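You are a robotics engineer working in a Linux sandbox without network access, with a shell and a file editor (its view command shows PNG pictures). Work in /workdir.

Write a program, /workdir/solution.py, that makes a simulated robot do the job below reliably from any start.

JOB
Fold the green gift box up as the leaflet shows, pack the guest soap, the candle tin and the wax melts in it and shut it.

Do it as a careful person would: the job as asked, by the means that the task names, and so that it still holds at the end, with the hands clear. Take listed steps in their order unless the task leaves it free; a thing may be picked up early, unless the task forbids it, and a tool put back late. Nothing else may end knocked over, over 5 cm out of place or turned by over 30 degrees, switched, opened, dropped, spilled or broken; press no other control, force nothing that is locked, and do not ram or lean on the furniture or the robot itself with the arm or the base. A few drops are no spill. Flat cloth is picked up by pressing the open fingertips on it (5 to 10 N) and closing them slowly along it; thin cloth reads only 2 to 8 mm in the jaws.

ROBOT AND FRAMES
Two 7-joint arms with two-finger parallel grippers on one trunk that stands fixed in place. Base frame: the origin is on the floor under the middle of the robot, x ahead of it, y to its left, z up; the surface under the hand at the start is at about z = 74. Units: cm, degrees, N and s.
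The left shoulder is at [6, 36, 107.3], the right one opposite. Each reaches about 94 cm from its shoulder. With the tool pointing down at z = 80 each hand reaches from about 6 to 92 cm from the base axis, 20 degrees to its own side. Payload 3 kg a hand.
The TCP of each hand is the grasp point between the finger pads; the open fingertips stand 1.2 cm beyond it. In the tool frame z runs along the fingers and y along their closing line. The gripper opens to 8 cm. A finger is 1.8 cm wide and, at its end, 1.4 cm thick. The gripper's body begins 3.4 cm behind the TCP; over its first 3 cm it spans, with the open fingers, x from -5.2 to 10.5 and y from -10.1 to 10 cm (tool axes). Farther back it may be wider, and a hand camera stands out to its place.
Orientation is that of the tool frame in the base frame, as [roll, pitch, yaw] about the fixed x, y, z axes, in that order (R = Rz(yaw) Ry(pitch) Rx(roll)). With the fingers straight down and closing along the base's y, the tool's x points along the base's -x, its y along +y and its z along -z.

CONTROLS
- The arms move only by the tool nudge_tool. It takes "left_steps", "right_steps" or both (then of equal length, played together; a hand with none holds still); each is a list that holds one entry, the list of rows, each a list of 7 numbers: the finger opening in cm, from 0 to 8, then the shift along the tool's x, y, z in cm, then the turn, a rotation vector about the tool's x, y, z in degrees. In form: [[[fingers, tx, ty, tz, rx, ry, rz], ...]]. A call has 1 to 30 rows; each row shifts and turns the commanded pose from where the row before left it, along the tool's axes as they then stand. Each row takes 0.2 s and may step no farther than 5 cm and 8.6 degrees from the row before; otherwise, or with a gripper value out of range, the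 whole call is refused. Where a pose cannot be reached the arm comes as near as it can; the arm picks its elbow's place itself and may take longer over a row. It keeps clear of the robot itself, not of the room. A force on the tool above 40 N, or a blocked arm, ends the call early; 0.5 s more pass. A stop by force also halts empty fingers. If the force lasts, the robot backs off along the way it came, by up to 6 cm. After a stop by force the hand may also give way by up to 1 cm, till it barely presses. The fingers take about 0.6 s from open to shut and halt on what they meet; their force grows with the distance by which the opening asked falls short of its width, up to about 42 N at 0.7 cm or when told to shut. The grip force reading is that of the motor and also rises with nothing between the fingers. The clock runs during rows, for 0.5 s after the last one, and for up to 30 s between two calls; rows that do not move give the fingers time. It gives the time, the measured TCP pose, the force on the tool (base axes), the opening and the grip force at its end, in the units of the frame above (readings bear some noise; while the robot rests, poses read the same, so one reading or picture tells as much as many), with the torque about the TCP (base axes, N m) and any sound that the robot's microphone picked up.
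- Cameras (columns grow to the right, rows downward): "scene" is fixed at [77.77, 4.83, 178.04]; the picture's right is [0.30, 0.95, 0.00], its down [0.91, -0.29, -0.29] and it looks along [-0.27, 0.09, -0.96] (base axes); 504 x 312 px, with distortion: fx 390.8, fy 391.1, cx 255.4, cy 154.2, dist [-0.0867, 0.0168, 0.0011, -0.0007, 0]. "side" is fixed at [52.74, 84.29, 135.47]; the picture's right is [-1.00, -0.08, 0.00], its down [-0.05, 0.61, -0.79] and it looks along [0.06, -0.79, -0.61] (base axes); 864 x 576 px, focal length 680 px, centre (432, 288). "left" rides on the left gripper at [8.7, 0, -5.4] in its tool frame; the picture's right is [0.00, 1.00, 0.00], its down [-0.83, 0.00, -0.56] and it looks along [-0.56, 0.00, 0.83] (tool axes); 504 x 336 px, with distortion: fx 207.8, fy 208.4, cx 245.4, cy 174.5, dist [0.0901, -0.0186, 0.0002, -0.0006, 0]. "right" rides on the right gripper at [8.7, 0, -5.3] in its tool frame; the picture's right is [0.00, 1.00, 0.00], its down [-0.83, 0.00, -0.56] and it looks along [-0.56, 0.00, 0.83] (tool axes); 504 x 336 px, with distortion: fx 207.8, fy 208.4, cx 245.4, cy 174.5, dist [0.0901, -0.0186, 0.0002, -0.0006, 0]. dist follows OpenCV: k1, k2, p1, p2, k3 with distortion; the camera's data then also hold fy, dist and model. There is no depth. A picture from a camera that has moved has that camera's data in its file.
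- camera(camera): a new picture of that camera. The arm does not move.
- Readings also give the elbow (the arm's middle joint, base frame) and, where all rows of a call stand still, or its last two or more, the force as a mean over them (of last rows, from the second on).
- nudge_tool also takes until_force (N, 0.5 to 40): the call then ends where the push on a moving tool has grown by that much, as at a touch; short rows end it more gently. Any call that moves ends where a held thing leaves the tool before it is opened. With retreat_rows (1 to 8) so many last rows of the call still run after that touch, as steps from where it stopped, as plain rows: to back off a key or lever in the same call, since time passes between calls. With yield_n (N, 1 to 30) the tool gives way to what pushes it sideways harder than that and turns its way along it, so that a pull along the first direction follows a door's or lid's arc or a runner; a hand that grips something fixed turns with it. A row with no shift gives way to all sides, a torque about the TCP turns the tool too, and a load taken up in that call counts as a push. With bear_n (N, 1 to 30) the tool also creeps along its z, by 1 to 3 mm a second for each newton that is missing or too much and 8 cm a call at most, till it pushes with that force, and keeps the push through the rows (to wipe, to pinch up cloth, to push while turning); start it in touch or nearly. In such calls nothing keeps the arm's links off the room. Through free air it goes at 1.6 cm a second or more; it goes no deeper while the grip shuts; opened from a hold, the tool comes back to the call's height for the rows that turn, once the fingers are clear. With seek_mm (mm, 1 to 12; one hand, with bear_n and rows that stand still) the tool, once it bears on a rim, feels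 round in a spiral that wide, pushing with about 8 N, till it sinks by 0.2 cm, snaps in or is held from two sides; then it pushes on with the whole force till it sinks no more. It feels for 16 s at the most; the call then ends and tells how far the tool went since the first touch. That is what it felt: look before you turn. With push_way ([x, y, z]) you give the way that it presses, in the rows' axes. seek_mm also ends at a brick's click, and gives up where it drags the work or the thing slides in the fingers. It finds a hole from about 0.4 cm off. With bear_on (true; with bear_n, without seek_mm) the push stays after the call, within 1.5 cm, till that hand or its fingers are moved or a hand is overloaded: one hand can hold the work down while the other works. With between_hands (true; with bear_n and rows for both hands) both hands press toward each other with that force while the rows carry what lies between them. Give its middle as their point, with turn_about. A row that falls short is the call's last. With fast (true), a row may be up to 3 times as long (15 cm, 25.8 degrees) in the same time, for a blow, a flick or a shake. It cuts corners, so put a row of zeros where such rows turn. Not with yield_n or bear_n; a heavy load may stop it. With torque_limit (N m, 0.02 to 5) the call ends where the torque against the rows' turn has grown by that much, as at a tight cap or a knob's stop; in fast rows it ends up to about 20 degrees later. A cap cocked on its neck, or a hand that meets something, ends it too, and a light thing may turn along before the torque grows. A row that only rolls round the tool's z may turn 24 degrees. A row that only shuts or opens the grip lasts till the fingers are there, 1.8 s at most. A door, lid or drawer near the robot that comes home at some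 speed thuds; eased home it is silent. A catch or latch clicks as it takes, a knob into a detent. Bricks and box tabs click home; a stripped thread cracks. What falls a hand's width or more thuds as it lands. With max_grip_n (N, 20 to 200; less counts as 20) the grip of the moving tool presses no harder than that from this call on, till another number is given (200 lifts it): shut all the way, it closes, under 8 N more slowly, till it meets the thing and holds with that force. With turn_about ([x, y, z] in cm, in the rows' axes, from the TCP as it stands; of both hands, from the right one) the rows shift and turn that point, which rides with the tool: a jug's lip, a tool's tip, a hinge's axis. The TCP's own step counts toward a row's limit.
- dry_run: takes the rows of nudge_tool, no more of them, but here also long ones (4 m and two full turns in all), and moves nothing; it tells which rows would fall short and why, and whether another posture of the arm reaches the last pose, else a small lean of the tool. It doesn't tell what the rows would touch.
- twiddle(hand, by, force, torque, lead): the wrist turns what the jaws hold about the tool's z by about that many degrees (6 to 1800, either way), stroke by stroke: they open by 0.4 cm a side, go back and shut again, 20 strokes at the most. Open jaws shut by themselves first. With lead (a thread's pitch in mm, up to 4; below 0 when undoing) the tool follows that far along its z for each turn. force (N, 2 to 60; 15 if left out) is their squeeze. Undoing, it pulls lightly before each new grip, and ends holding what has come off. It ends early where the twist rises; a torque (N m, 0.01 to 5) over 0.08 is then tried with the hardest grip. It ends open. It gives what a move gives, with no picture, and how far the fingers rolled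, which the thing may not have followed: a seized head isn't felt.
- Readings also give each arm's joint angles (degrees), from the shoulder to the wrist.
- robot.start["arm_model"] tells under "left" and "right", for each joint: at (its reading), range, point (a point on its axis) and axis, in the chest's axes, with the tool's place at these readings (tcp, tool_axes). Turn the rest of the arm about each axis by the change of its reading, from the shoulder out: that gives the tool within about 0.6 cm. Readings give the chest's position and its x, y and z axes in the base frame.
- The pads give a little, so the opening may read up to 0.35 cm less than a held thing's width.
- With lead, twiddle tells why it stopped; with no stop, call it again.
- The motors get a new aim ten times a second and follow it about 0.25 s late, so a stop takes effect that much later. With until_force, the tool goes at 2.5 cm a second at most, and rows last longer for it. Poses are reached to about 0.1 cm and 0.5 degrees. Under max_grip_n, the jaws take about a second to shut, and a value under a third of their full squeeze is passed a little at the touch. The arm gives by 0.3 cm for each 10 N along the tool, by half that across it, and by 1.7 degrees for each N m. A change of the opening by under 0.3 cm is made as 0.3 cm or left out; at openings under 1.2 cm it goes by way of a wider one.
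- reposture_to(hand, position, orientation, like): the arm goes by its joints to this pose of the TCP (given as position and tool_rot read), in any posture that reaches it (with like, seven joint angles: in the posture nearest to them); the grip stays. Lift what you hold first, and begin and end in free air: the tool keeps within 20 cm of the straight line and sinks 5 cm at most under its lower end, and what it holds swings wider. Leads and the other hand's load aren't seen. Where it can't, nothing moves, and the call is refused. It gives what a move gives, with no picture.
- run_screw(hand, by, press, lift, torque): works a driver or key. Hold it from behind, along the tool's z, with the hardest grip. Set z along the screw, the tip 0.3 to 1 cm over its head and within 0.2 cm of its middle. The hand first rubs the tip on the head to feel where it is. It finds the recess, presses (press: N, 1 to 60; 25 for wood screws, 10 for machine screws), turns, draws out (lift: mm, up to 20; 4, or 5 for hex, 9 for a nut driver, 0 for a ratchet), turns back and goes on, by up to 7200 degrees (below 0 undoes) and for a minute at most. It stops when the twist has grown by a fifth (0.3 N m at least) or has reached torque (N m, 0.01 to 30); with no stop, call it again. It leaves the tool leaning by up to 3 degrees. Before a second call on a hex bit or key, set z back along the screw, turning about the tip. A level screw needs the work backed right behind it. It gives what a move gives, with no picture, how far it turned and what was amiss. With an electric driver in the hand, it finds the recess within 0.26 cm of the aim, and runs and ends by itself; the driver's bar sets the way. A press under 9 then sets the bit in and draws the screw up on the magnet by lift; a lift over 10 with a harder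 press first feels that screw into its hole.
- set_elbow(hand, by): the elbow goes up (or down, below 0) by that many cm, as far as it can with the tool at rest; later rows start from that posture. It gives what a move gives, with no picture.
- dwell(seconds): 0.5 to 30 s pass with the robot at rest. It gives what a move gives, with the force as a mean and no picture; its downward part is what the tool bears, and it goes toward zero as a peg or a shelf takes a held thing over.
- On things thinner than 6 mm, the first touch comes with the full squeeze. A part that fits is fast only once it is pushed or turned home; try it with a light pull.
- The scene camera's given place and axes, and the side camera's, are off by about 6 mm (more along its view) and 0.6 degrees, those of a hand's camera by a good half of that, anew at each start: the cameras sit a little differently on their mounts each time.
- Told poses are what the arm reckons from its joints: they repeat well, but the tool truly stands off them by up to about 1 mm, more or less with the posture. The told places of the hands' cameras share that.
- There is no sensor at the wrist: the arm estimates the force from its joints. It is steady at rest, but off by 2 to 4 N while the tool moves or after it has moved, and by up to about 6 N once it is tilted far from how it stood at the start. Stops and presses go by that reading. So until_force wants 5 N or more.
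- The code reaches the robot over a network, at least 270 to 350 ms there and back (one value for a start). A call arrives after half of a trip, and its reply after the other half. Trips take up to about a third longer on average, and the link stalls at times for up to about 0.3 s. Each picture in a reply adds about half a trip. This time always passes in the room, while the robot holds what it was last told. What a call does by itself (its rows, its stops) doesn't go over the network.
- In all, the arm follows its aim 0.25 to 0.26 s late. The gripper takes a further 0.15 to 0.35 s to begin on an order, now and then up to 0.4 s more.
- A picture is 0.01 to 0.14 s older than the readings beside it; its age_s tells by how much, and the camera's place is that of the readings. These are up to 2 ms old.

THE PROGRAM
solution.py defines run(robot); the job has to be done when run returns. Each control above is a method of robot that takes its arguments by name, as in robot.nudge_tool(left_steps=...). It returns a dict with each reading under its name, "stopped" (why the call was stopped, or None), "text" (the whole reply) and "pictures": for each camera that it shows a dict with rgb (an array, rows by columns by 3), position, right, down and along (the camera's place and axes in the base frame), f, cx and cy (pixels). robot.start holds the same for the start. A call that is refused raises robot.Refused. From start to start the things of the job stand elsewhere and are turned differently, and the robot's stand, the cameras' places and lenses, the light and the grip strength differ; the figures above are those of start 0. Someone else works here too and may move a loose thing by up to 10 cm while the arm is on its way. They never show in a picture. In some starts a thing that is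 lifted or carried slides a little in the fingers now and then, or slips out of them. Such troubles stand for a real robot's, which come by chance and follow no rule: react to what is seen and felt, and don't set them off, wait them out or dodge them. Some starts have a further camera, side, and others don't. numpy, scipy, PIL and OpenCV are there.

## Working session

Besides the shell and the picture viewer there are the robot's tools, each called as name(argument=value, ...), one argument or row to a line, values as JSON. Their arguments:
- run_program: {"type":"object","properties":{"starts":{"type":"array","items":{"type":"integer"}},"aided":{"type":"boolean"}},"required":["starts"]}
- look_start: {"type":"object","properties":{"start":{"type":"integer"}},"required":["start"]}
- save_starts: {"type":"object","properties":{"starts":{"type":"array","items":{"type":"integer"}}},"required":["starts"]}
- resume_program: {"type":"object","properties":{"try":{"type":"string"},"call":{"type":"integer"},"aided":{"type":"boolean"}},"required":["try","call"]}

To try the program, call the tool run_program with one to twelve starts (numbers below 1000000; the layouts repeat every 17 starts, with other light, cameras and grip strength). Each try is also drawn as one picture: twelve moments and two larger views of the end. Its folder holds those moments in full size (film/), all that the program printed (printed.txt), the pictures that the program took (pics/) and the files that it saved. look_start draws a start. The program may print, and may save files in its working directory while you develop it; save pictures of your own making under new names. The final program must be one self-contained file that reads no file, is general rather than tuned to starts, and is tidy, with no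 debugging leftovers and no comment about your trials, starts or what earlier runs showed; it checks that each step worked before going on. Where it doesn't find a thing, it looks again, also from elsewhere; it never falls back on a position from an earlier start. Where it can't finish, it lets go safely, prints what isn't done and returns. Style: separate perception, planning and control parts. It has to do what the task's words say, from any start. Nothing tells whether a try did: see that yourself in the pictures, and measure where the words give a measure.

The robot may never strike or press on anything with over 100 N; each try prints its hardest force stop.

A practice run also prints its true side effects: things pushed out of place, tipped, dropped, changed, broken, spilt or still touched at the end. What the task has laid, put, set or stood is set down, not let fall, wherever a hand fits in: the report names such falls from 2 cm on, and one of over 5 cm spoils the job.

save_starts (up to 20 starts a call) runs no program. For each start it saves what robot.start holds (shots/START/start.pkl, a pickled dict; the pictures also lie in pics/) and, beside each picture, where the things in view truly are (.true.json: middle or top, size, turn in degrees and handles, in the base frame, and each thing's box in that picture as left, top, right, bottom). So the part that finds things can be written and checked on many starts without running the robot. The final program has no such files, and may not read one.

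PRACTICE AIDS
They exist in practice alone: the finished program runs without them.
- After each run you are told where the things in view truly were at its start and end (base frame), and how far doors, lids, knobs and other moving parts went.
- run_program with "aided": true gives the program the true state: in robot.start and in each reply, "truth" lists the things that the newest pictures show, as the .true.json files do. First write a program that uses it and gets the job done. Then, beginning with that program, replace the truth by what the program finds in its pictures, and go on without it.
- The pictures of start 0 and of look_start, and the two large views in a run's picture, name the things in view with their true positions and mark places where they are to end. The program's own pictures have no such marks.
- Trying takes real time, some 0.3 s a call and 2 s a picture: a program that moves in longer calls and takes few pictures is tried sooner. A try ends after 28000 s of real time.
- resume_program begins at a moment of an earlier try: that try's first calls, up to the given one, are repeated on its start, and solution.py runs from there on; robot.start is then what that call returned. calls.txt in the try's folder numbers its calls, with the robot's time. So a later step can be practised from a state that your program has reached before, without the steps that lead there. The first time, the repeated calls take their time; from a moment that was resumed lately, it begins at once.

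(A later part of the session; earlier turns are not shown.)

```bash
cd /workdir && ls && ls dev runs | head -100 && cat dev/base.py
```

```text
dev
geo0.py
grid.py
last.sh
ortho.py
pics
runs
shots
solution.py
start0
v
dev:
base.py
comp.py
e1.py
e2.py
e3.py
e4.py
guard.py
guard2.py
kin.py
lay.py
sk.py

runs:
002_start6
003_start0
004_start6
005_start6
006_start6
007_start6
008_start6
009_start6
010_start6
011_start6
012_start6
013_start6
014_start6
015_start6
016_start6
017_start6
018_start9
019_start6
020_start6
021_start6
022_start6
023_start6
024_start6
025_start6
026_start6
027_start6
028_start6
029_start6
030_start6
031_start6
032_start6
033_start6
034_start6
035_start6
036_start6
037_start6
038_start6
039_start6
040_start6
041_start6
042_start6
043_start6
044_start6
045_start6
046_start6
047_start6
048_start6
049_start6
050_start6
051_start6
052_start6
053_start6
054_start6
055_start6
import math, pickle
import numpy as np, cv2
from scipy.spatial.transform import Rotation as Rot
np.set_printoptions(precision=2, suppress=True, linewidth=160)
def unit(v):
    v=np.asarray(v,float); return v/np.linalg.norm(v)
def rot(axis,deg): return Rot.from_rotvec(unit(axis)*np.radians(deg)).as_matrix()
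def frame(z,x=None,y=None):
    z=unit(z)
    if x is not None:
        x=unit(np.asarray(x,float)-z*np.dot(x,z)); y=np.cross(z,x)
    else:
        y=unit(np.asarray(y,float)-z*np.dot(y,z)); x=np.cross(y,z)
    return np.stack([x,y,z],1)
def pose_of(r,h):
    return np.array(r[h+'_position'],float),Rot.from_euler('xyz',r[h+'_tool_rot'],degrees=True).as_matrix()
class Rig:
    def __init__(s,robot):
        s.robot=robot; s.r=robot.start; s.n=0
        s.cmd={h:pose_of(s.r,h) for h in('left','right')}
        s.grip={h:min(8.,max(0.,s.r[h+'_grip_width'])) for h in s.cmd}
        s.truth={}; s.note(s.r)
    def note(s,r):
        if "clock" in r: s.r=r
        t=r.get('truth')
        if t:
            for x in (t['things'] if isinstance(t,dict) else t): s.truth[x['name'].replace('green gift box ','')]=dict(x,n=s.n)
    def sync(s,h): s.cmd[h]=pose_of(s.r,h)
    def line(s,a,b,step=4.0,turn=7.5,n=None):
        rv=Rot.from_matrix(a[1].T@b[1]).as_rotvec()
        n=n or max(1,math.ceil(max(np.linalg.norm(b[0]-a[0])/step,np.degrees(np.linalg.norm(rv))/turn)))
        return [(a[0]+(b[0]-a[0])*k/n,a[1]@Rot.from_rotvec(rv*k/n).as_matrix()) for k in range(1,n+1)]
    def path(s,h,way,step=4.0,turn=7.5):
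        out=[];cur=s.cmd[h];g=s.grip[h]
        for w in way:
            if len(w)>2: g=w[2]
            w=(np.asarray(w[0],float),w[1])
            out+=[p+(g,) for p in s.line(cur,w,step,turn)];cur=w
        return out
    def play(s,paths,**kw):
        n=max(len(p) for p in paths.values())
        paths={h:p+[p[-1]]*(n-len(p)) for h,p in paths.items()}
        for i in range(0,n,30):
            a={}
            for h,p in paths.items():
                rows=[];cur=s.cmd[h]
                for q in p[i:i+30]:
                    rows.append([float(q[2])]+(cur[1].T@(q[0]-cur[0])).tolist()+Rot.from_matrix(cur[1].T@q[1]).as_rotvec(degrees=True).tolist());cur=q
                a[h+'_steps']=[rows]; s.cmd[h]=cur[:2]; s.grip[h]=cur[2]
            r=s.robot.nudge_tool(**a,**kw); s.n+=1; s.note(r)
            extra={k:v for k,v in r.items() if not k.startswith(('stop','left_','right_','chest','left joints','right joints')) and k not in('text','clock','truth','pictures','stopped')}
            if extra: print('   extra',str(extra)[:400])
            if r['stopped'] or 'bear_n' in kw or 'yield_n' in kw:
                if r['stopped']: 'as was asked' in r['stopped'] or print('STOP',r['stopped'][:110])
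                for h in paths: s.sync(h)
                if r['stopped']: break
        return r
    def go(s,left=None,right=None,step=4.0,turn=7.5,**kw):
        return s.play({h:s.path(h,w,step,turn) for h,w in(('left',left),('right',right)) if w},**kw)
    def cam(s,c,name=None):
        r=s.robot.camera(camera=c); s.n+=1; s.note(r); p=r['pictures'][c]
        if name: pickle.dump(dict(p,r={k:v for k,v in r.items() if k!='pictures'}),open(name+'.pkl','wb')); cv2.imwrite(name+'.png',p['rgb'][...,::-1])
        return p
    def err(s,h):
        p,R=pose_of(s.r,h); return p-s.cmd[h][0],Rot.from_matrix(R@s.cmd[h][1].T).as_rotvec(degrees=True)
    def show(s,tag=''):
        print(tag,'t=%.1f'%s.r['clock'],'call',s.n,*[f"| {h[0]} e{s.err(h)[0]} {np.linalg.norm(s.err(h)[1]):.1f}d F{np.array(s.r[h+'_contact_force'])} g{s.r[h+'_grip_width']}" for h in s.cmd])
    def angles(s):
        print('   ',{k:v['now'] for k,v in s.truth.items() if 'now' in v and abs(v['now'])>0.4}, s.truth['green gift box']['centre'],s.truth['green gift box']['yaw'],s.truth['green gift box']['tilt'])
class Box:
    def __init__(s,g):
        b=g.truth['green gift box']; s.c=np.array([b['centre'][0],b['centre'][1],74.]); a=np.radians(b['yaw'])
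        s.R=rot([0,0,1],b['yaw'])
    def p(s,u,v,z): return s.c+s.R@np.array([u,v,z],float)
    def d(s,u,v,z): return s.R@np.array([u,v,z],float)
    def loc(s,p): return s.R.T@(np.asarray(p)-s.c)
    def F(s,z,x=None,y=None): return s.R@frame(z,x=x,y=y)
def tip(p,R,pt): return (np.asarray(p)-R@np.array(pt,float),R)
def brief(g,B,tag=''):
    a={k:v['now'] for k,v in g.truth.items() if 'now' in v and abs(v['now'])>0.4 and v['n']==g.n}
    b=g.truth['green gift box']
    print(tag,*[f"{h[0]}{B.loc(g.r[h+'_position'])} F{np.round(B.R.T@g.r[h+'_contact_force'],0)}" for h in g.cmd],a,b['centre'],b['yaw'],b['tilt'],g.r.get('sound',''))
def still(g,h,n): return [g.cmd[h]+(g.grip[h],)]*n
import builtins
_log=open('log.txt','w')
def print(*a,**k): builtins.print(*a,**k,file=_log,flush=True)
DOWN=np.array([0,0,-1.])
def rollpath(g,h,p,R,grip,way):
    """level turn of the wrist the given way round (+1/-1 about base z), then on to R"""
    a=g.cmd[h]; ang=lambda M:math.degrees(math.atan2(M[1,0],M[0,0]))
    d=(ang(R)-ang(a[1]))%360
    if way<0: d-=360
    return [(a[0]+(np.asarray(p)-a[0])*k/3,rot([0,0,1],d*k/3)@a[1],grip) for k in (1,2)]+[(p,R,grip)]
def press(g,h,n,on=False):
    g.go(**{h:[(g.cmd[h][0]-[0,0,2.5],g.cmd[h][1])]},step=.25,until_force=5)
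    return g.play({h:still(g,h,6)},bear_n=n,push_way=(g.cmd[h][1].T@DOWN).tolist(),**({'bear_on':True} if on else {}))
def ang(g,*names): return ' '.join(''.join(w[0] for w in k.split()).upper()+'=%.0f'%v['now']+('' if v['n']==g.n else '?') for k,v in sorted(g.truth.items()) if 'now' in v and (abs(v['now'])>0.4 or k in names))
def rep(g,B,tag,PT=(0,0,1.2)):
    b=g.truth['green gift box']
    print(tag,*[f"{h[0]}{B.loc(pose_of(g.r,h)[0]+pose_of(g.r,h)[1]@np.array(PT))} F{np.round(B.R.T@g.r[h+'_contact_force'],0)}" for h in g.cmd],ang(g),B.loc(b['centre']),b['yaw'],b['tilt'],g.r.get('sound',''),'#%d'%g.n)
def settle(g,tol=.15):
    W={}
    for h in g.cmd:
        e,w=g.err(h)
        if np.linalg.norm(e)>tol or np.linalg.norm(w)>.7:
            W[h]=[g.cmd[h]]; g.sync(h)
    if W: g.go(**W)
sin=lambda a:math.sin(math.radians(a)); cos=lambda a:math.cos(math.radians(a))
HS={'left':1,'right':-1}
def drag(g,x,y,yaw):
    for k in range(2):
        B=Box(g); d=np.array([x,y,74])-B.c; da=yaw-g.truth['green gift box']['yaw']
        if np.linalg.norm(d)<1.5 and abs(da)<3: break
        R=B.F(DOWN,x=[-1,0,0]); p=B.p(0,6,2.5)
        if k==0: g.go(left=[(p+[0,0,9],R,8)])
        g.go(left=[(p,R,8)]); press(g,'left',16)
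        M=rot([0,0,1],da); q=np.array([x,y,74])+M@(p-B.c); e=g.cmd['left'][0]; m=(q-p)*[1.2,1.2,0]
        g.go(left=[(e+m,rot([0,0,1],da*1.2)@R)],step=1.5,turn=3,bear_n=16)
        g.go(left=[(g.cmd['left'][0]+[0,0,2],g.cmd['left'][1])])
    g.go(left=[(g.cmd['left'][0]+[0,0,10],g.cmd['left'][1])])
PW=[.9,-1.35,1.2]
def WP(B,h,u,z,over=0,c=3,lean=22,d=2.8):
    s=HS[h]; R=B.R@rot([0,1,0],-s*over)@frame([0,-s*sin(lean),-cos(lean)],x=[0,s,0])
    return tip(B.p(s*u,c+s*d,z),R,PW)+(0,)
class Arm:
    def __init__(s,start,h):
        m=start['arm_model'][h]; s.at=np.array(m['at']); s.lim=np.array(m['range']); A=np.array(start['chest axes']).T; c=np.array(start['chest position'])
        s.pt=np.array(m['point'])@A.T+c; s.ax=np.array(m['axis'])@A.T; s.ax/=np.linalg.norm(s.ax,axis=1)[:,None]
        s.tcp=A@m['tcp']+c; s.R=A@np.array(m['tool_axes']).T
    def fk(s,q):
        R=np.eye(3);t=np.zeros(3);P=[];A=[]
        for p,a,d in zip(s.pt,s.ax,np.radians(q-s.at)):
            P.append(R@p+t);A.append(R@a); M=Rot.from_rotvec(a*d).as_matrix(); t=t+R@(p-M@p); R=R@M
        return R@s.tcp+t,R@s.R,np.array(P),np.array(A)
    def ik(s,q,p,R,n=12):
        for _ in range(n):
            t,M,P,A=s.fk(q); e=np.r_[(p-t)/30,Rot.from_matrix(R@M.T).as_rotvec()]
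            if np.linalg.norm(e)<1e-3: break
            J=np.vstack([np.cross(A,t-P).T/30,A.T]); d=J.T@np.linalg.solve(J@J.T+1e-3*np.eye(6),e)
            q=np.clip(q+np.degrees(d)*min(1,.3/np.abs(d).max()),s.lim[:,0],s.lim[:,1])
        t,M,P,A=s.fk(q)
        return q,np.linalg.norm(p-t),np.degrees(np.linalg.norm(Rot.from_matrix(R@M.T).as_rotvec()))
KJ=np.array([1550,1550,1550,1550,500,300,50.])
def loaded(g,h,p,R,grip,loads):
    if not hasattr(g,'arm'): g.arm={k:Arm(g.robot.start if 'arm_model' in g.robot.start else MODEL,k) for k in HS}
    t,M,P,A=g.arm[h].fk(np.array(g.r[h+'_joint angles'])); J=np.vstack([np.cross(A,t-P).T/100,A.T])
    w=sum(np.r_[F,np.cross(R@np.array(pt,float)/100,F)] for pt,F in loads); d=J@(J.T@w/KJ)
    return p-100*d[:3],Rot.from_rotvec(-d[3:]).as_matrix()@R,grip
DATA=[]
_play=Rig.play
def play(s,paths,**kw):
    r=_play(s,paths,**kw)
    if not r['stopped'] and not kw:
        DATA.append({h:(s.cmd[h],pose_of(r,h),r[h+'_contact_force'],r[h+'_torque'],r[h+'_joint angles']) for h in paths}); pickle.dump(DATA,open('data.pkl','wb'))
    return r
Rig.play=play
def pt_of(g,B,h,pt): p,R=pose_of(g.r,h); return B.loc(p+R@np.array(pt,float))
def pad(B,h,u,z,roll=0,gr=8,c=3,lean=22,d=2.8):
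    s=HS[h]; R=B.R@rot([0,1,0],-s*roll)@frame([0,-s*sin(lean),-cos(lean)],x=[0,s,0])
    return tip(B.p(s*u,c+s*d,z),R,[.9,gr/2,1.2])+(gr,)
MODEL={'arm_model': {'left': {'at': [26.3, 17.86, 4.78, 101.19, -1.69, 60.98, 31.65], 'range': [[-164.0, 164.0], [-99.0, 99.0], [-164.0, 164.0], [6.0, 174.0], [-164.0, 164.0], [-33.0, 179.0], [-209.0, 119.0]], 'point': [[6.0, 36.0, 0.0], [6.0, 36.0, 0.0], [14.69, 31.71, 30.08], [21.4, 27.62, 27.56], [53.52, 8.1, 16.16], [53.52, 8.1, 16.16], [61.02, 3.48, 5.47]], 'axis': [[0.0, 0.0, -1.0], [0.443, 0.8965, 0.0], [-0.2749, 0.1359, -0.9518], [0.5126, 0.8583, -0.0256], [-0.7446, 0.4591, 0.4846], [0.5249, 0.8511, 0.0002], [-0.0007, 0.0002, 1.0]], 'slides': [False, False, False, False, False, False, False], 'tcp': [61.02, 3.48, -4.53], 'tool_axes': [[-1.0, 0.0003, -0.0007], [0.0003, 1.0, -0.0002], [0.0007, -0.0002, -1.0]]}, 'right': {'at': [-18.23, -11.81, 0.48, 142.41, 0.11, 49.37, -17.89], 'range': [[-164.0, 164.0], [-99.0, 99.0], [-164.0, 164.0], [6.0, 174.0], [-164.0, 164.0], [-33.0, 179.0], [-209.0, 119.0]], 'point': [[6.0, -36.0, 0.0], [6.0, -36.0, 0.0], [-0.15, -33.98, 30.93], [7.55, -36.44, 32.62], [40.42, -47.0, 13.9], [40.42, -47.0, 13.9], [48.8, -49.7, 3.21]], 'axis': [[0.0, 0.0, 1.0], [0.3128, 0.9498, 0.0], [-0.1945, 0.064, 0.9788], [0.3051, 0.9523, -0.0017], [0.7228, -0.2327, -0.6507], [0.3062, 0.952, -0.0003], [0.0006, -0.0005, -1.0]], 'slides': [False, False, False, False, False, False, False], 'tcp': [48.81, -49.71, -6.79], 'tool_axes': [[-1.0, -0.001, -0.0006], [-0.001, 1.0, -0.0005], [0.0006, -0.0005, -1.0]]}}, 'chest axes': [[1.0, 0.0, 0.0], [0.0, 1.0, 0.0], [0.0, 0.0, 1.0]], 'chest position': [0.0, -0.0, 107.32]}
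def hold(g,B,h,c,n=15,u=0):
    R=B.F(DOWN,x=[-1,0,0]); p=B.p(u,c,2.4)
    g.go(**{h:[(p+[0,0,9],R,8),(p,R,8)]}); settle(g); press(g,h,n,True)
def up(g,h,dz=9): g.go(**{h:[(g.cmd[h][0]+[0,0,dz],g.cmd[h][1])]})
def ear(g,B,h,s,squeeze=1.8,log=False):
    t=HS[h]; L=22; R=B.F([0,-t*sin(L),-cos(L)],x=[0,t,0]); G=6.5
    nm=('right' if s>0 else 'left'); side=g.truth[nm+' side']['now']; nm+=(' back' if t>0 else ' front')+' ear'
    def P(a,b,gr,z=3.5):
        "pad of the pushing finger at a (inward), its leading bottom corner at b"
        return tip(B.p(s*(8.15-a+gr/2),t*(8.33+b),z+.34),R,[-.9,0,1.2])+(gr,)
    def A(f,r=4.4):
        a,b=r*sin(f)-.15*cos(f),r*cos(f)+.15*sin(f)
        return P(a-1.3*np.interp(f,[60,110],[1,0]),b,G)
    g.go(**{h:[P(-3.6,4.2,G,9),P(-3.6,4.2,G)]}); settle(g)
    if log:
        for f0 in (0,40,80): g.go(**{h:[A(f) for f in range(f0+10,f0+41,10)]},step=1.2); rep(g,B,nm+str(f0+40))
    else: g.go(**{h:[A(f) for f in range(10,121,10)]},step=1.2)
    g.go(**{h:[P(3.3,-4,G)]},step=1); rep(g,B,nm+' in')
    g.go(**{h:[P(squeeze-.15,-4,squeeze)]*4},step=.4); rep(g,B,nm+' sq'); print(g.r[h+'_grip_width'],g.r[h+'_grip_force'])
    g.go(**{h:[P(3.6,-4,G)]*3+[A(f) for f in (120,100,80,65)]},step=1); up(g,h,6); rep(g,B,nm+' rel')
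import re
_play2=Rig.play
def play(s,paths,**kw):
    r=_play2(s,paths,**kw)
    if r['stopped'] and 'left the tool' in r['stopped']:
        k=int(re.search(r'row (\d+)',r['stopped']).group(1))-1
        return s.go(**{h:p[min(k,len(p)-1):] for h,p in paths.items()},**kw)
    return r
Rig.play=play
_note=Rig.note
def note(s,r):
    _note(s,r); t=r.get('text','')
    for l in t.split('\n'):
        if re.search('click|sound|heard|thud|microph',l): print('   SOUND',l[:200])
Rig.note=note
```

```bash
cd /workdir && cat dev/sk.py && cat dev/e4.py && cat last.sh
```

```text
def ears(g):
    B=Box(g); g.go(left=[(B.p(0,22,14),g.cmd['left'][1])],right=[(B.p(0,-14,14),g.cmd['right'][1])])
    hold(g,B,'right',-11)
    ear(g,B,'left',-1,1.2); B=Box(g); ear(g,B,'left',1,1.2)
    up(g,'right'); g.go(right=[(B.p(0,-22,14),g.cmd['right'][1])]); B=Box(g); hold(g,B,'left',12.5)
    ear(g,B,'right',-1,1.2); B=Box(g); ear(g,B,'right',1,1.2)
    g.go(right=[(B.p(0,-25,14),g.cmd['right'][1])])
class Edge:
    "a flap: point on its hinge, outward way, camera side, width, lean"
    def __init__(s,g,B,h,at,o,t,w,lean=0,k=1):
        s.k=k; s.stiff=1
        s.g,s.h,s.w,s.lean=g,h,w,lean; s.at=B.p(*at,0); s.o=B.d(*o,0); s.t=B.d(*t,0); s.s=np.sign(np.cross(DOWN,s.t)@s.o)
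    def P(s,x,z,roll=0,G=8,H=0,V=0,N=0):
        R=rot(np.cross(s.o,-DOWN),roll)@frame(DOWN*cos(s.lean)-s.t*sin(s.lean),x=s.t); k=.9*(s.lean>0)
        PO=[k,s.s*G/2,1.2]; PI=[k,-s.s*(G/2+1.15),1.2]
        return loaded(s.g,s.h,*tip(s.at+s.o*(x-H/60*(G<8))-DOWN*z,R,PO),G,[(PO,s.o*H-DOWN*V),(PI,-DOWN*N)])
def scoop(g,B,E,F=24):
    both=lambda f,**k:g.go(**{e.h:[e.P(*w) for w in f(e)] for e in E},**k)
    def along(a): return [np.dot(g.r[e.h+'_contact_force'],e.o*cos(a*e.k)-DOWN*sin(a*e.k)) for e in E]
    both(lambda e:[(e.w+.85,9,-4),(e.w+.85,3,-4)]); settle(g); both(lambda e:[(e.w+.85,1,-4)],step=1); settle(g)
    both(lambda e:[(e.w+.85,.03,-4,8,0,4),(e.w,.03,-4,8,0,4),(e.w,.03,-4,8,8,4)],step=.3)
    both(lambda e:[(e.w,.03,-1.7,8,8,3,3),(e.w,.03,-1.7,8,F,2,6)],step=.3,turn=1); rep(g,B,'sq')
    f=F+np.clip(F-np.mean(along(0)),-4,8); both(lambda e:[(e.w,.03,-1.7,8,f,2,6)]); rep(g,B,'sq %.1f'%f)
    def A(e,a):
        a*=e.k; w=e.w; M=min(1.9*a,25); m=math.degrees(math.asin(M/w/f)); z=.18+w*sin(a)-.15*cos(a)
        return (w*cos(a)+.15*sin(a),z,math.degrees(math.asin((z-.33)/9.15)),8,f*cos(a-m),f*sin(a-m),5)
    for a0 in (0,11,22,33):
        both(lambda e:[A(e,a0+a) for a in np.linspace(0,11,6)[1:]]); m=along(a0+11); rep(g,B,'%d %.1f %s'%(a0+11,f,np.round(m)))
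        f=np.clip(f+.7*(F-np.mean(m)-a0/10),F-8,F+9)
    both(lambda e:[(e.w+.85,e.w*sin(44*e.k),12),(e.w+.85,8,0)],step=.8); rep(g,B,'rel')
def arc(e,a,M0,on=1,out=0):
    w=e.w; r=w-.9; M=on*np.interp(a,[20,60,135,150],[24,M0,M0,M0*e.stiff]); G=np.interp(a,[25,70,100,140],[w+1.5,3.4,3.4,1.5]); roll=np.interp(G,[3.4,5],[0,-3])
    if a<=90: return e.P(w*cos(a)+.15*sin(a)+out,.15+w*sin(a)-.15*cos(a)-.9,roll,G,M/w/sin(a),2*on)
    r=np.interp(a,[115,145],[r,w]); x=np.interp(a,[135,150],[0,.2])
    return e.P(r*cos(a)+.15*sin(a)-x,.15+r*sin(a)-.15*cos(a),roll,G,M/r*sin(a)*(a<135),-M/r*cos(a))
def bend(g,B,E,top,M0,keep=145):
    both=lambda f,**k:g.go(**{e.h:f(e) for e in E},**k)
    both(lambda e:[e.P(e.w+1,9,0,e.w+1.5),e.P(e.w+1,3,0,e.w+1.5)]); settle(g)
    both(lambda e:[arc(e,18,M0,0,1),arc(e,18,M0,0)],step=.7); rep(g,B,'in')
    for k in E:
        both(lambda e:[arc(e,a,M0) for a in list(np.arange(18,keep-2,5))+[keep]] if e is k else [g.cmd[e.h]],step=1); rep(g,B,'one')
    both(lambda e:[arc(e,a,M0) for a in np.linspace(keep,top,4)],step=.3); rep(g,B,'top')
    both(lambda e:[arc(e,a,M0,0) for a in np.arange(top,62,-8)]+[e.P(2.5,9,0,3.4)],step=1); rep(g,B,'rel')
def pair(g,B,hu,w,c,d=2.3,stiff=1):
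    E=[Edge(g,B,h,(s*hu,c+s*d),(s,0),(0,s),w,24) for h,s in HS.items()]
    for e in E: e.stiff=stiff
    return E
def front(g):
    B=Box(g); h='right'
    hold(g,B,'left',9,20); rep(g,B,'held')
    def P(v,z,L,G=6.):
        R=B.F([0,sin(L),-cos(L)],x=[-1,0,0]); return tip(B.p(0,v,z),R,[0,-G/2,1.2])+(G,)
    def rp(t): rep(g,B,t,[0,-3,1.2])
    g.go(right=[P(-20,8,14),P(-20,2.5,14)]); settle(g)
    g.go(right=[P(*w) for w in ((-20,.6,14),(-18.3,.6,14),(-17.3,1.4,18),(-16,2.8,22),(-14.5,4.3,22),(-13,5.5,22),(-11,6.8,22),(-8.7,7.5,22))],step=.5); rp('up')
    g.go(right=[P(-15,7.5,22)],step=1); rp('rel')
    B=Box(g); up(g,'left',9); R=B.F([0,-sin(12),-cos(12)],x=[0,1,0])
    g.go(left=[tip(B.p(0,8.6,9),R,[0,0,1.2]),tip(B.p(0,8.6,6.8),R,[0,0,1.2])]); settle(g)
    g.go(left=[tip(B.p(0,8.6,z),R,[0,0,1.2])+(G,) for z,G in ((5.5,8),(5.2,7.7),(4.9,7.4))],step=.3)
    g.play({'left':still(g,'left',6)},bear_n=15,push_way=(R.T@DOWN).tolist(),bear_on=True); rep(g,B,'held')
def tabs(g):
    B=Box(g); h='right'
    def P(v,z,L,G=5.3):
        R=B.F([0,sin(L),-cos(L)],x=[-1,0,0]); return tip(B.p(0,v,z),R,[0,max(G,.96)/2,1.2])+(G,)
    def rp(t): rep(g,B,t,[0,g.grip[h]/2,1.2]); print('     ',g.r['right_grip_width'],g.r['right_grip_force'])
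    g.go(right=[P(-17,12,12),P(-17.5,7.2,12)]); settle(g)
    g.go(right=[P(*w) for w in ((-10,7.5,12),(-8,7.6,12),(-6.6,7.2,12),(-6.2,6.3,12))],step=.6); rp('over')
    for w in ((-6.5,5.7,8,4),(-6.6,5,4,2.8),(-6.6,4.3,0,2.3),(-6.3,3.9,0,2.6),(-5.4,3.0,0,3.5),(-5.6,1.8,0,3.3),(-6.4,1.4,0,2.4),(-7.2,1.4,0,1.6),(-7.87,1.4,0,0)):
        g.go(right=[P(*w)]*2,step=.4); rp(w)
    g.go(right=[P(-7.5,1.4,0,1.3)]*3); rp('loose')
    r=g.play({h:still(g,h,6)},bear_n=22); rp('bear')
    g.go(right=[P(-7.5,2.5,0,1.3)]); settle(g); g.go(right=[P(-4.3,2.5,0,8)]*3); rp('open')
def run(robot):
    g=Rig(robot); B=Box(g)
    scoop(g,B,pair(g,B,8.15,5,-2),22); B=Box(g); bend(g,B,pair(g,B,8.15,5,-2,stiff=3),154,20); g.cam('side','s1')
    ears(g); B=Box(g); up(g,'left',10)
    E=[Edge(g,B,'left',(0,29.96),(0,1),(-1,0),4.14),Edge(g,B,'right',(0,-14.1),(0,-1),(-1,0),5.0,k=1.2)]
    scoop(g,B,E,24); front(g); tabs(g); g.cam('side','s2')
    B=Box(g); g.go(right=[tip(B.p(0,-8.35,2),g.cmd['right'][1],[0,0,1.2])+(.6,)]*4); up(g,'left',6); settle(g)
    bend(g,B,[Edge(g,B,'left',(0,29.96),(0,1),(-1,0),4.14)],172,16); g.cam('side','s3')
d=$(ls -d runs/* | tail -1); echo $d; sed -E 's/ (LBE|LFE|RBE|RFE)=(8[5-9]|9[0-5])\??//g; s/ [A-Z]+=[0-9-]+\?//g; s/\. /,/g; s/  +/ /g; s/\[ /[/g' $d/log.txt | cut -c1-240
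```

View /workdir/start0/pics/000_scene.png

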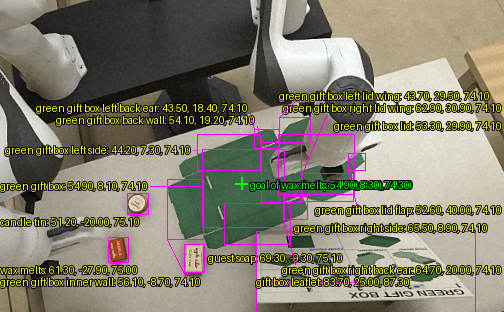

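View /workdir/start0/pics/000_side.png

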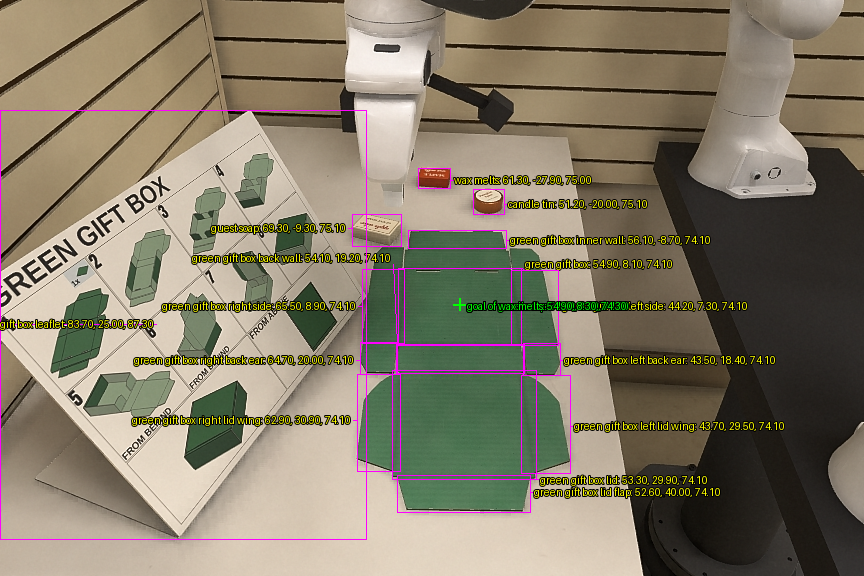

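```bash
cd /workdir && sed -n '/^def run/,$p' runs/049_start6/solution.py | head -40; grep -n "def scoop_pair" -A70 runs/054_start6/solution.py; ls runs/051_start6 runs/043_start6
```

```text
def run(robot):
    g=Rig(robot); B=Box(g)
    bend_pair(g,B,7.71,4.19,23.3,165,16,14); B=Box(g)
    g.go(left=[pad(B,'left',13,12,c=23)],right=[pad(B,'right',13,12,c=-2)]); g.go(left=[pad(B,'left',13,12,c=-2)])
    scoop_pair(g,B,8.15,5,-2,F=23); B=Box(g); bend_pair(g,B,8.15,5,-2,135,20,20); g.cam('side','s1')
    ears(g); g.cam('side','s2'); front(g); tabs(g); g.cam('side','s3')
197:def scoop_pair(g,B,hu,w,c,d=2.3,F=25):
198-    e=hu+w; PO=[.9,4,1.2]; PI=[.9,-5.15,1.2]
199-    def P(h,u,z,roll,H=0,V=0,N=0):
200-        s=HS[h]; return loaded(g,h,*pad(B,h,u,z,roll,c=c,d=d),[(PO,B.d(s*H,0,V)),(PI,B.d(0,0,N))])
201-    both=lambda *W,**k:g.go(**{h:[P(h,*w) for w in W] for h in HS},**k)
202-    both((e+.85,9,-4)); settle(g); both((e+.85,1,-4)); settle(g); g.show()
203-    both((e+.85,.03,-4,0,4),(e,.03,-4,0,4),(e,.03,-4,8,4),step=.3)
204-    both((e,.03,-1.7,8,3,3),(e,.03,-1.7,F,2,6),step=.3,turn=1); rep(g,B,'sq',PO)
205-    def A(a):
206-        M=min(1.9*a,24+.1*a); m=math.degrees(math.asin(M/w/F)); z=.18+w*sin(a)-.15*cos(a)
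207-        return (hu+w*cos(a)+.15*sin(a),z,math.degrees(math.asin((z-.33)/9.15)),F*cos(a-m),F*sin(a-m),6)
208-    both(*[A(a) for a in range(2,49,2)]); rep(g,B,48,PO)
209-    both((e+.85,w*.74,12),step=.5); rep(g,B,'rel',PO)
210-def bend_pair(g,B,hu,w,c,top,M0,n=18,d=2.1,holds=(0,)):
211-    r=w-.9; PO=[.9,1.7,1.2]
212-    def P(h,u,z,H=0,V=0,G=3.4):
213-        s=HS[h]; return loaded(g,h,*pad(B,h,u-H/60,z,np.interp(G,[3.4,5],[0,-3]),G,c=c,d=d,lean=25),[([.9,G/2,1.2],B.d(s*H,0,V))])
214-    def go(h,*W,**k): return g.go(**{h:[P(h,*w) for w in W]},**k)
215-    both=lambda *W,**k:g.go(**{h:[P(h,*w) for w in W] for h in HS},**k)
216-    def A(a,on=1,out=0):
217-        M=on*np.interp(a,[20,60],[24,M0]); G=np.interp(a,[25,70,100,140],[w+1.5,3.4,3.4,1.5])
218-        if a<=90: return (hu+w*cos(a)+.15*sin(a)+out,.15+w*sin(a)-.15*cos(a)-.9,M/w/sin(a),2*on,G)
219-        return (hu+r*cos(a)+(.15+out)*sin(a),.15+r*sin(a)-(.15+out)*cos(a),M/r*sin(a),-M/r*cos(a),G)
220-    both((hu+w+1,3.5,0,0,w+1.5),A(18,0,1)); settle(g); both(A(18,0),step=.3); rep(g,B,'in',PO)
221-    for h in HS:
222-        go(h,*[A(a) for a in list(np.arange(18,top-2,5))+[top]],step=1); rep(g,B,top,PO)
223-        g.play({h:still(g,h,6)},bear_n=n,push_way=(g.cmd[h][1].T@DOWN).tolist(),bear_on=True); rep(g,B,'pressed',PO)
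224-    for k,t in enumerate(holds):
225-        if k:
226-            both(*[A(a) for a in np.arange(70,top+1,5)],step=1)
227-            for h in HS: g.play({h:still(g,h,6)},bear_n=n,push_way=(g.cmd[h][1].T@DOWN).tolist(),bear_on=True)
228-        for _ in range(t//10): g.n+=1; g.note(g.robot.dwell(seconds=10))
229-        rep(g,B,'held %d'%t,PO)
230-        both(*[A(a,0) for a in np.arange(top,65,-8)],step=1); settle(g); rep(g,B,'   rel',PO)
231-    both((hu+2.2,9),step=1)
232-def ears(g):
233-    B=Box(g); g.go(left=[(B.p(0,22,14),g.cmd['left'][1])],right=[(B.p(0,-14,14),g.cmd['right'][1])])
234-    hold(g,B,'right',-11)
235-    ear(g,B,'left',-1,1.2); B=Box(g); ear(g,B,'left',1,1.2)
236-    up(g,'right'); g.go(right=[(B.p(0,-22,14),g.cmd['right'][1])]); B=Box(g); hold(g,B,'left',12.5)
237-    ear(g,B,'right',-1,1.2); B=Box(g); ear(g,B,'right',1,1.2)
238-    g.go(right=[(B.p(0,-25,14),g.cmd['right'][1])])
239-def front(g):
240-    B=Box(g); h='right'
241-    up(g,'left',7); hold(g,B,'left',9,22); rep(g,B,'held')
242-    G=6.0; PT=[0,-G/2,1.2]
243-    def P(v,z,L,H=0,V=0):
244-        R=B.F([0,sin(L),-cos(L)],x=[-1,0,0]); return loaded(g,h,*tip(B.p(0,v,z),R,PT),G,[(PT,B.d(0,-H,-V))])
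245-    def rp(t): rep(g,B,t,PT)
246-    g.go(right=[P(-23,12,4),P(-20,8,4),P(-20,1,4)]); settle(g)
247-    g.go(right=[P(-20,.08,4,0,-4),P(-19.1,.08,4,0,-4),P(-19.1,.08,4,16,-3)],step=.3); rp('sq')
248-    def A(a,F=17):
249-        c=min(a/2,14); b=a-c; T=min(5,a*.18)
250-        v=-13.65-.66*cos(b)-4.79*cos(a); z=.12+.66*sin(b)+4.79*sin(a)
251-        return P(v,z,4,F*cos(a)+T*sin(a),-F*sin(a)+T*cos(a))
252-    g.go(right=[A(a) for a in range(3,61,3)]); rp(60)
253-    g.go(right=[P(-20,5,4)],step=.5); rp('rel')
254-    g.go(right=[P(-20,.7,14),P(-18.3,.7,14)],step=1)
255-    g.go(right=[P(*w) for w in ((-17.3,1.4,18),(-16,2.8,22),(-14.5,4.3,22),(-13,5.5,22),(-11,6.8,22),(-8.7,7.5,22))],step=.5); rp('up')
256-    g.go(right=[P(-15,7.5,22)],step=1); rp('rel')
257-    B=Box(g); up(g,'left',9); R=B.F([0,-sin(12),-cos(12)],x=[0,1,0])
258-    g.go(left=[tip(B.p(0,8.8,9),R,[0,0,1.2]),tip(B.p(0,8.8,6.3),R,[0,0,1.2])]); settle(g)
259-    g.go(left=[tip(B.p(0,8.8,z),R,[0,0,1.2])+(G,) for z,G in ((5.5,8),(5.2,7.5),(4.9,7),(4.5,7))],step=.2)
260-    g.play({'left':still(g,'left',6)},bear_n=15,push_way=(R.T@DOWN).tolist(),bear_on=True); rep(g,B,'held')
261-    def P(v,z,L,G=5.3):
262-        R=B.F([0,sin(L),-cos(L)],x=[-1,0,0]); return tip(B.p(0,v,z),R,[0,G/2,1.2])+(G,)
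263-    g.go(right=[P(-17,12,12),P(-17.5,7.2,12)]); settle(g)
264-    g.go(right=[P(*w) for w in ((-10,7.5,12),(-8,7.6,12),(-6.3,7.3,12),(-5.2,6.4,12),(-4.5,5.3,12),(-4.4,4.5,12),(-4.9,3.2,10,4.2))],step=.6); rep(g,B,'rolled')
265-def tabs(g):
266-    B=Box(g); h='right'; R=B.F(DOWN,x=[-1,0,0])
267-    def Q(z,G): return tip(B.p(0,-8.83,z),R,[0,-max(G,.96)/2,1.2])+(G,)
runs/043_start6:
calls.txt
data.pkl
film
film.png
log.txt
printed.txt
solution.py

runs/051_start6:
calls.txt
data.pkl
film
film.png
log.txt
pics
printed.txt
s1.pkl
s1.png
s2.pkl
s2.png
s3.pkl
s3.png
solution.py
```

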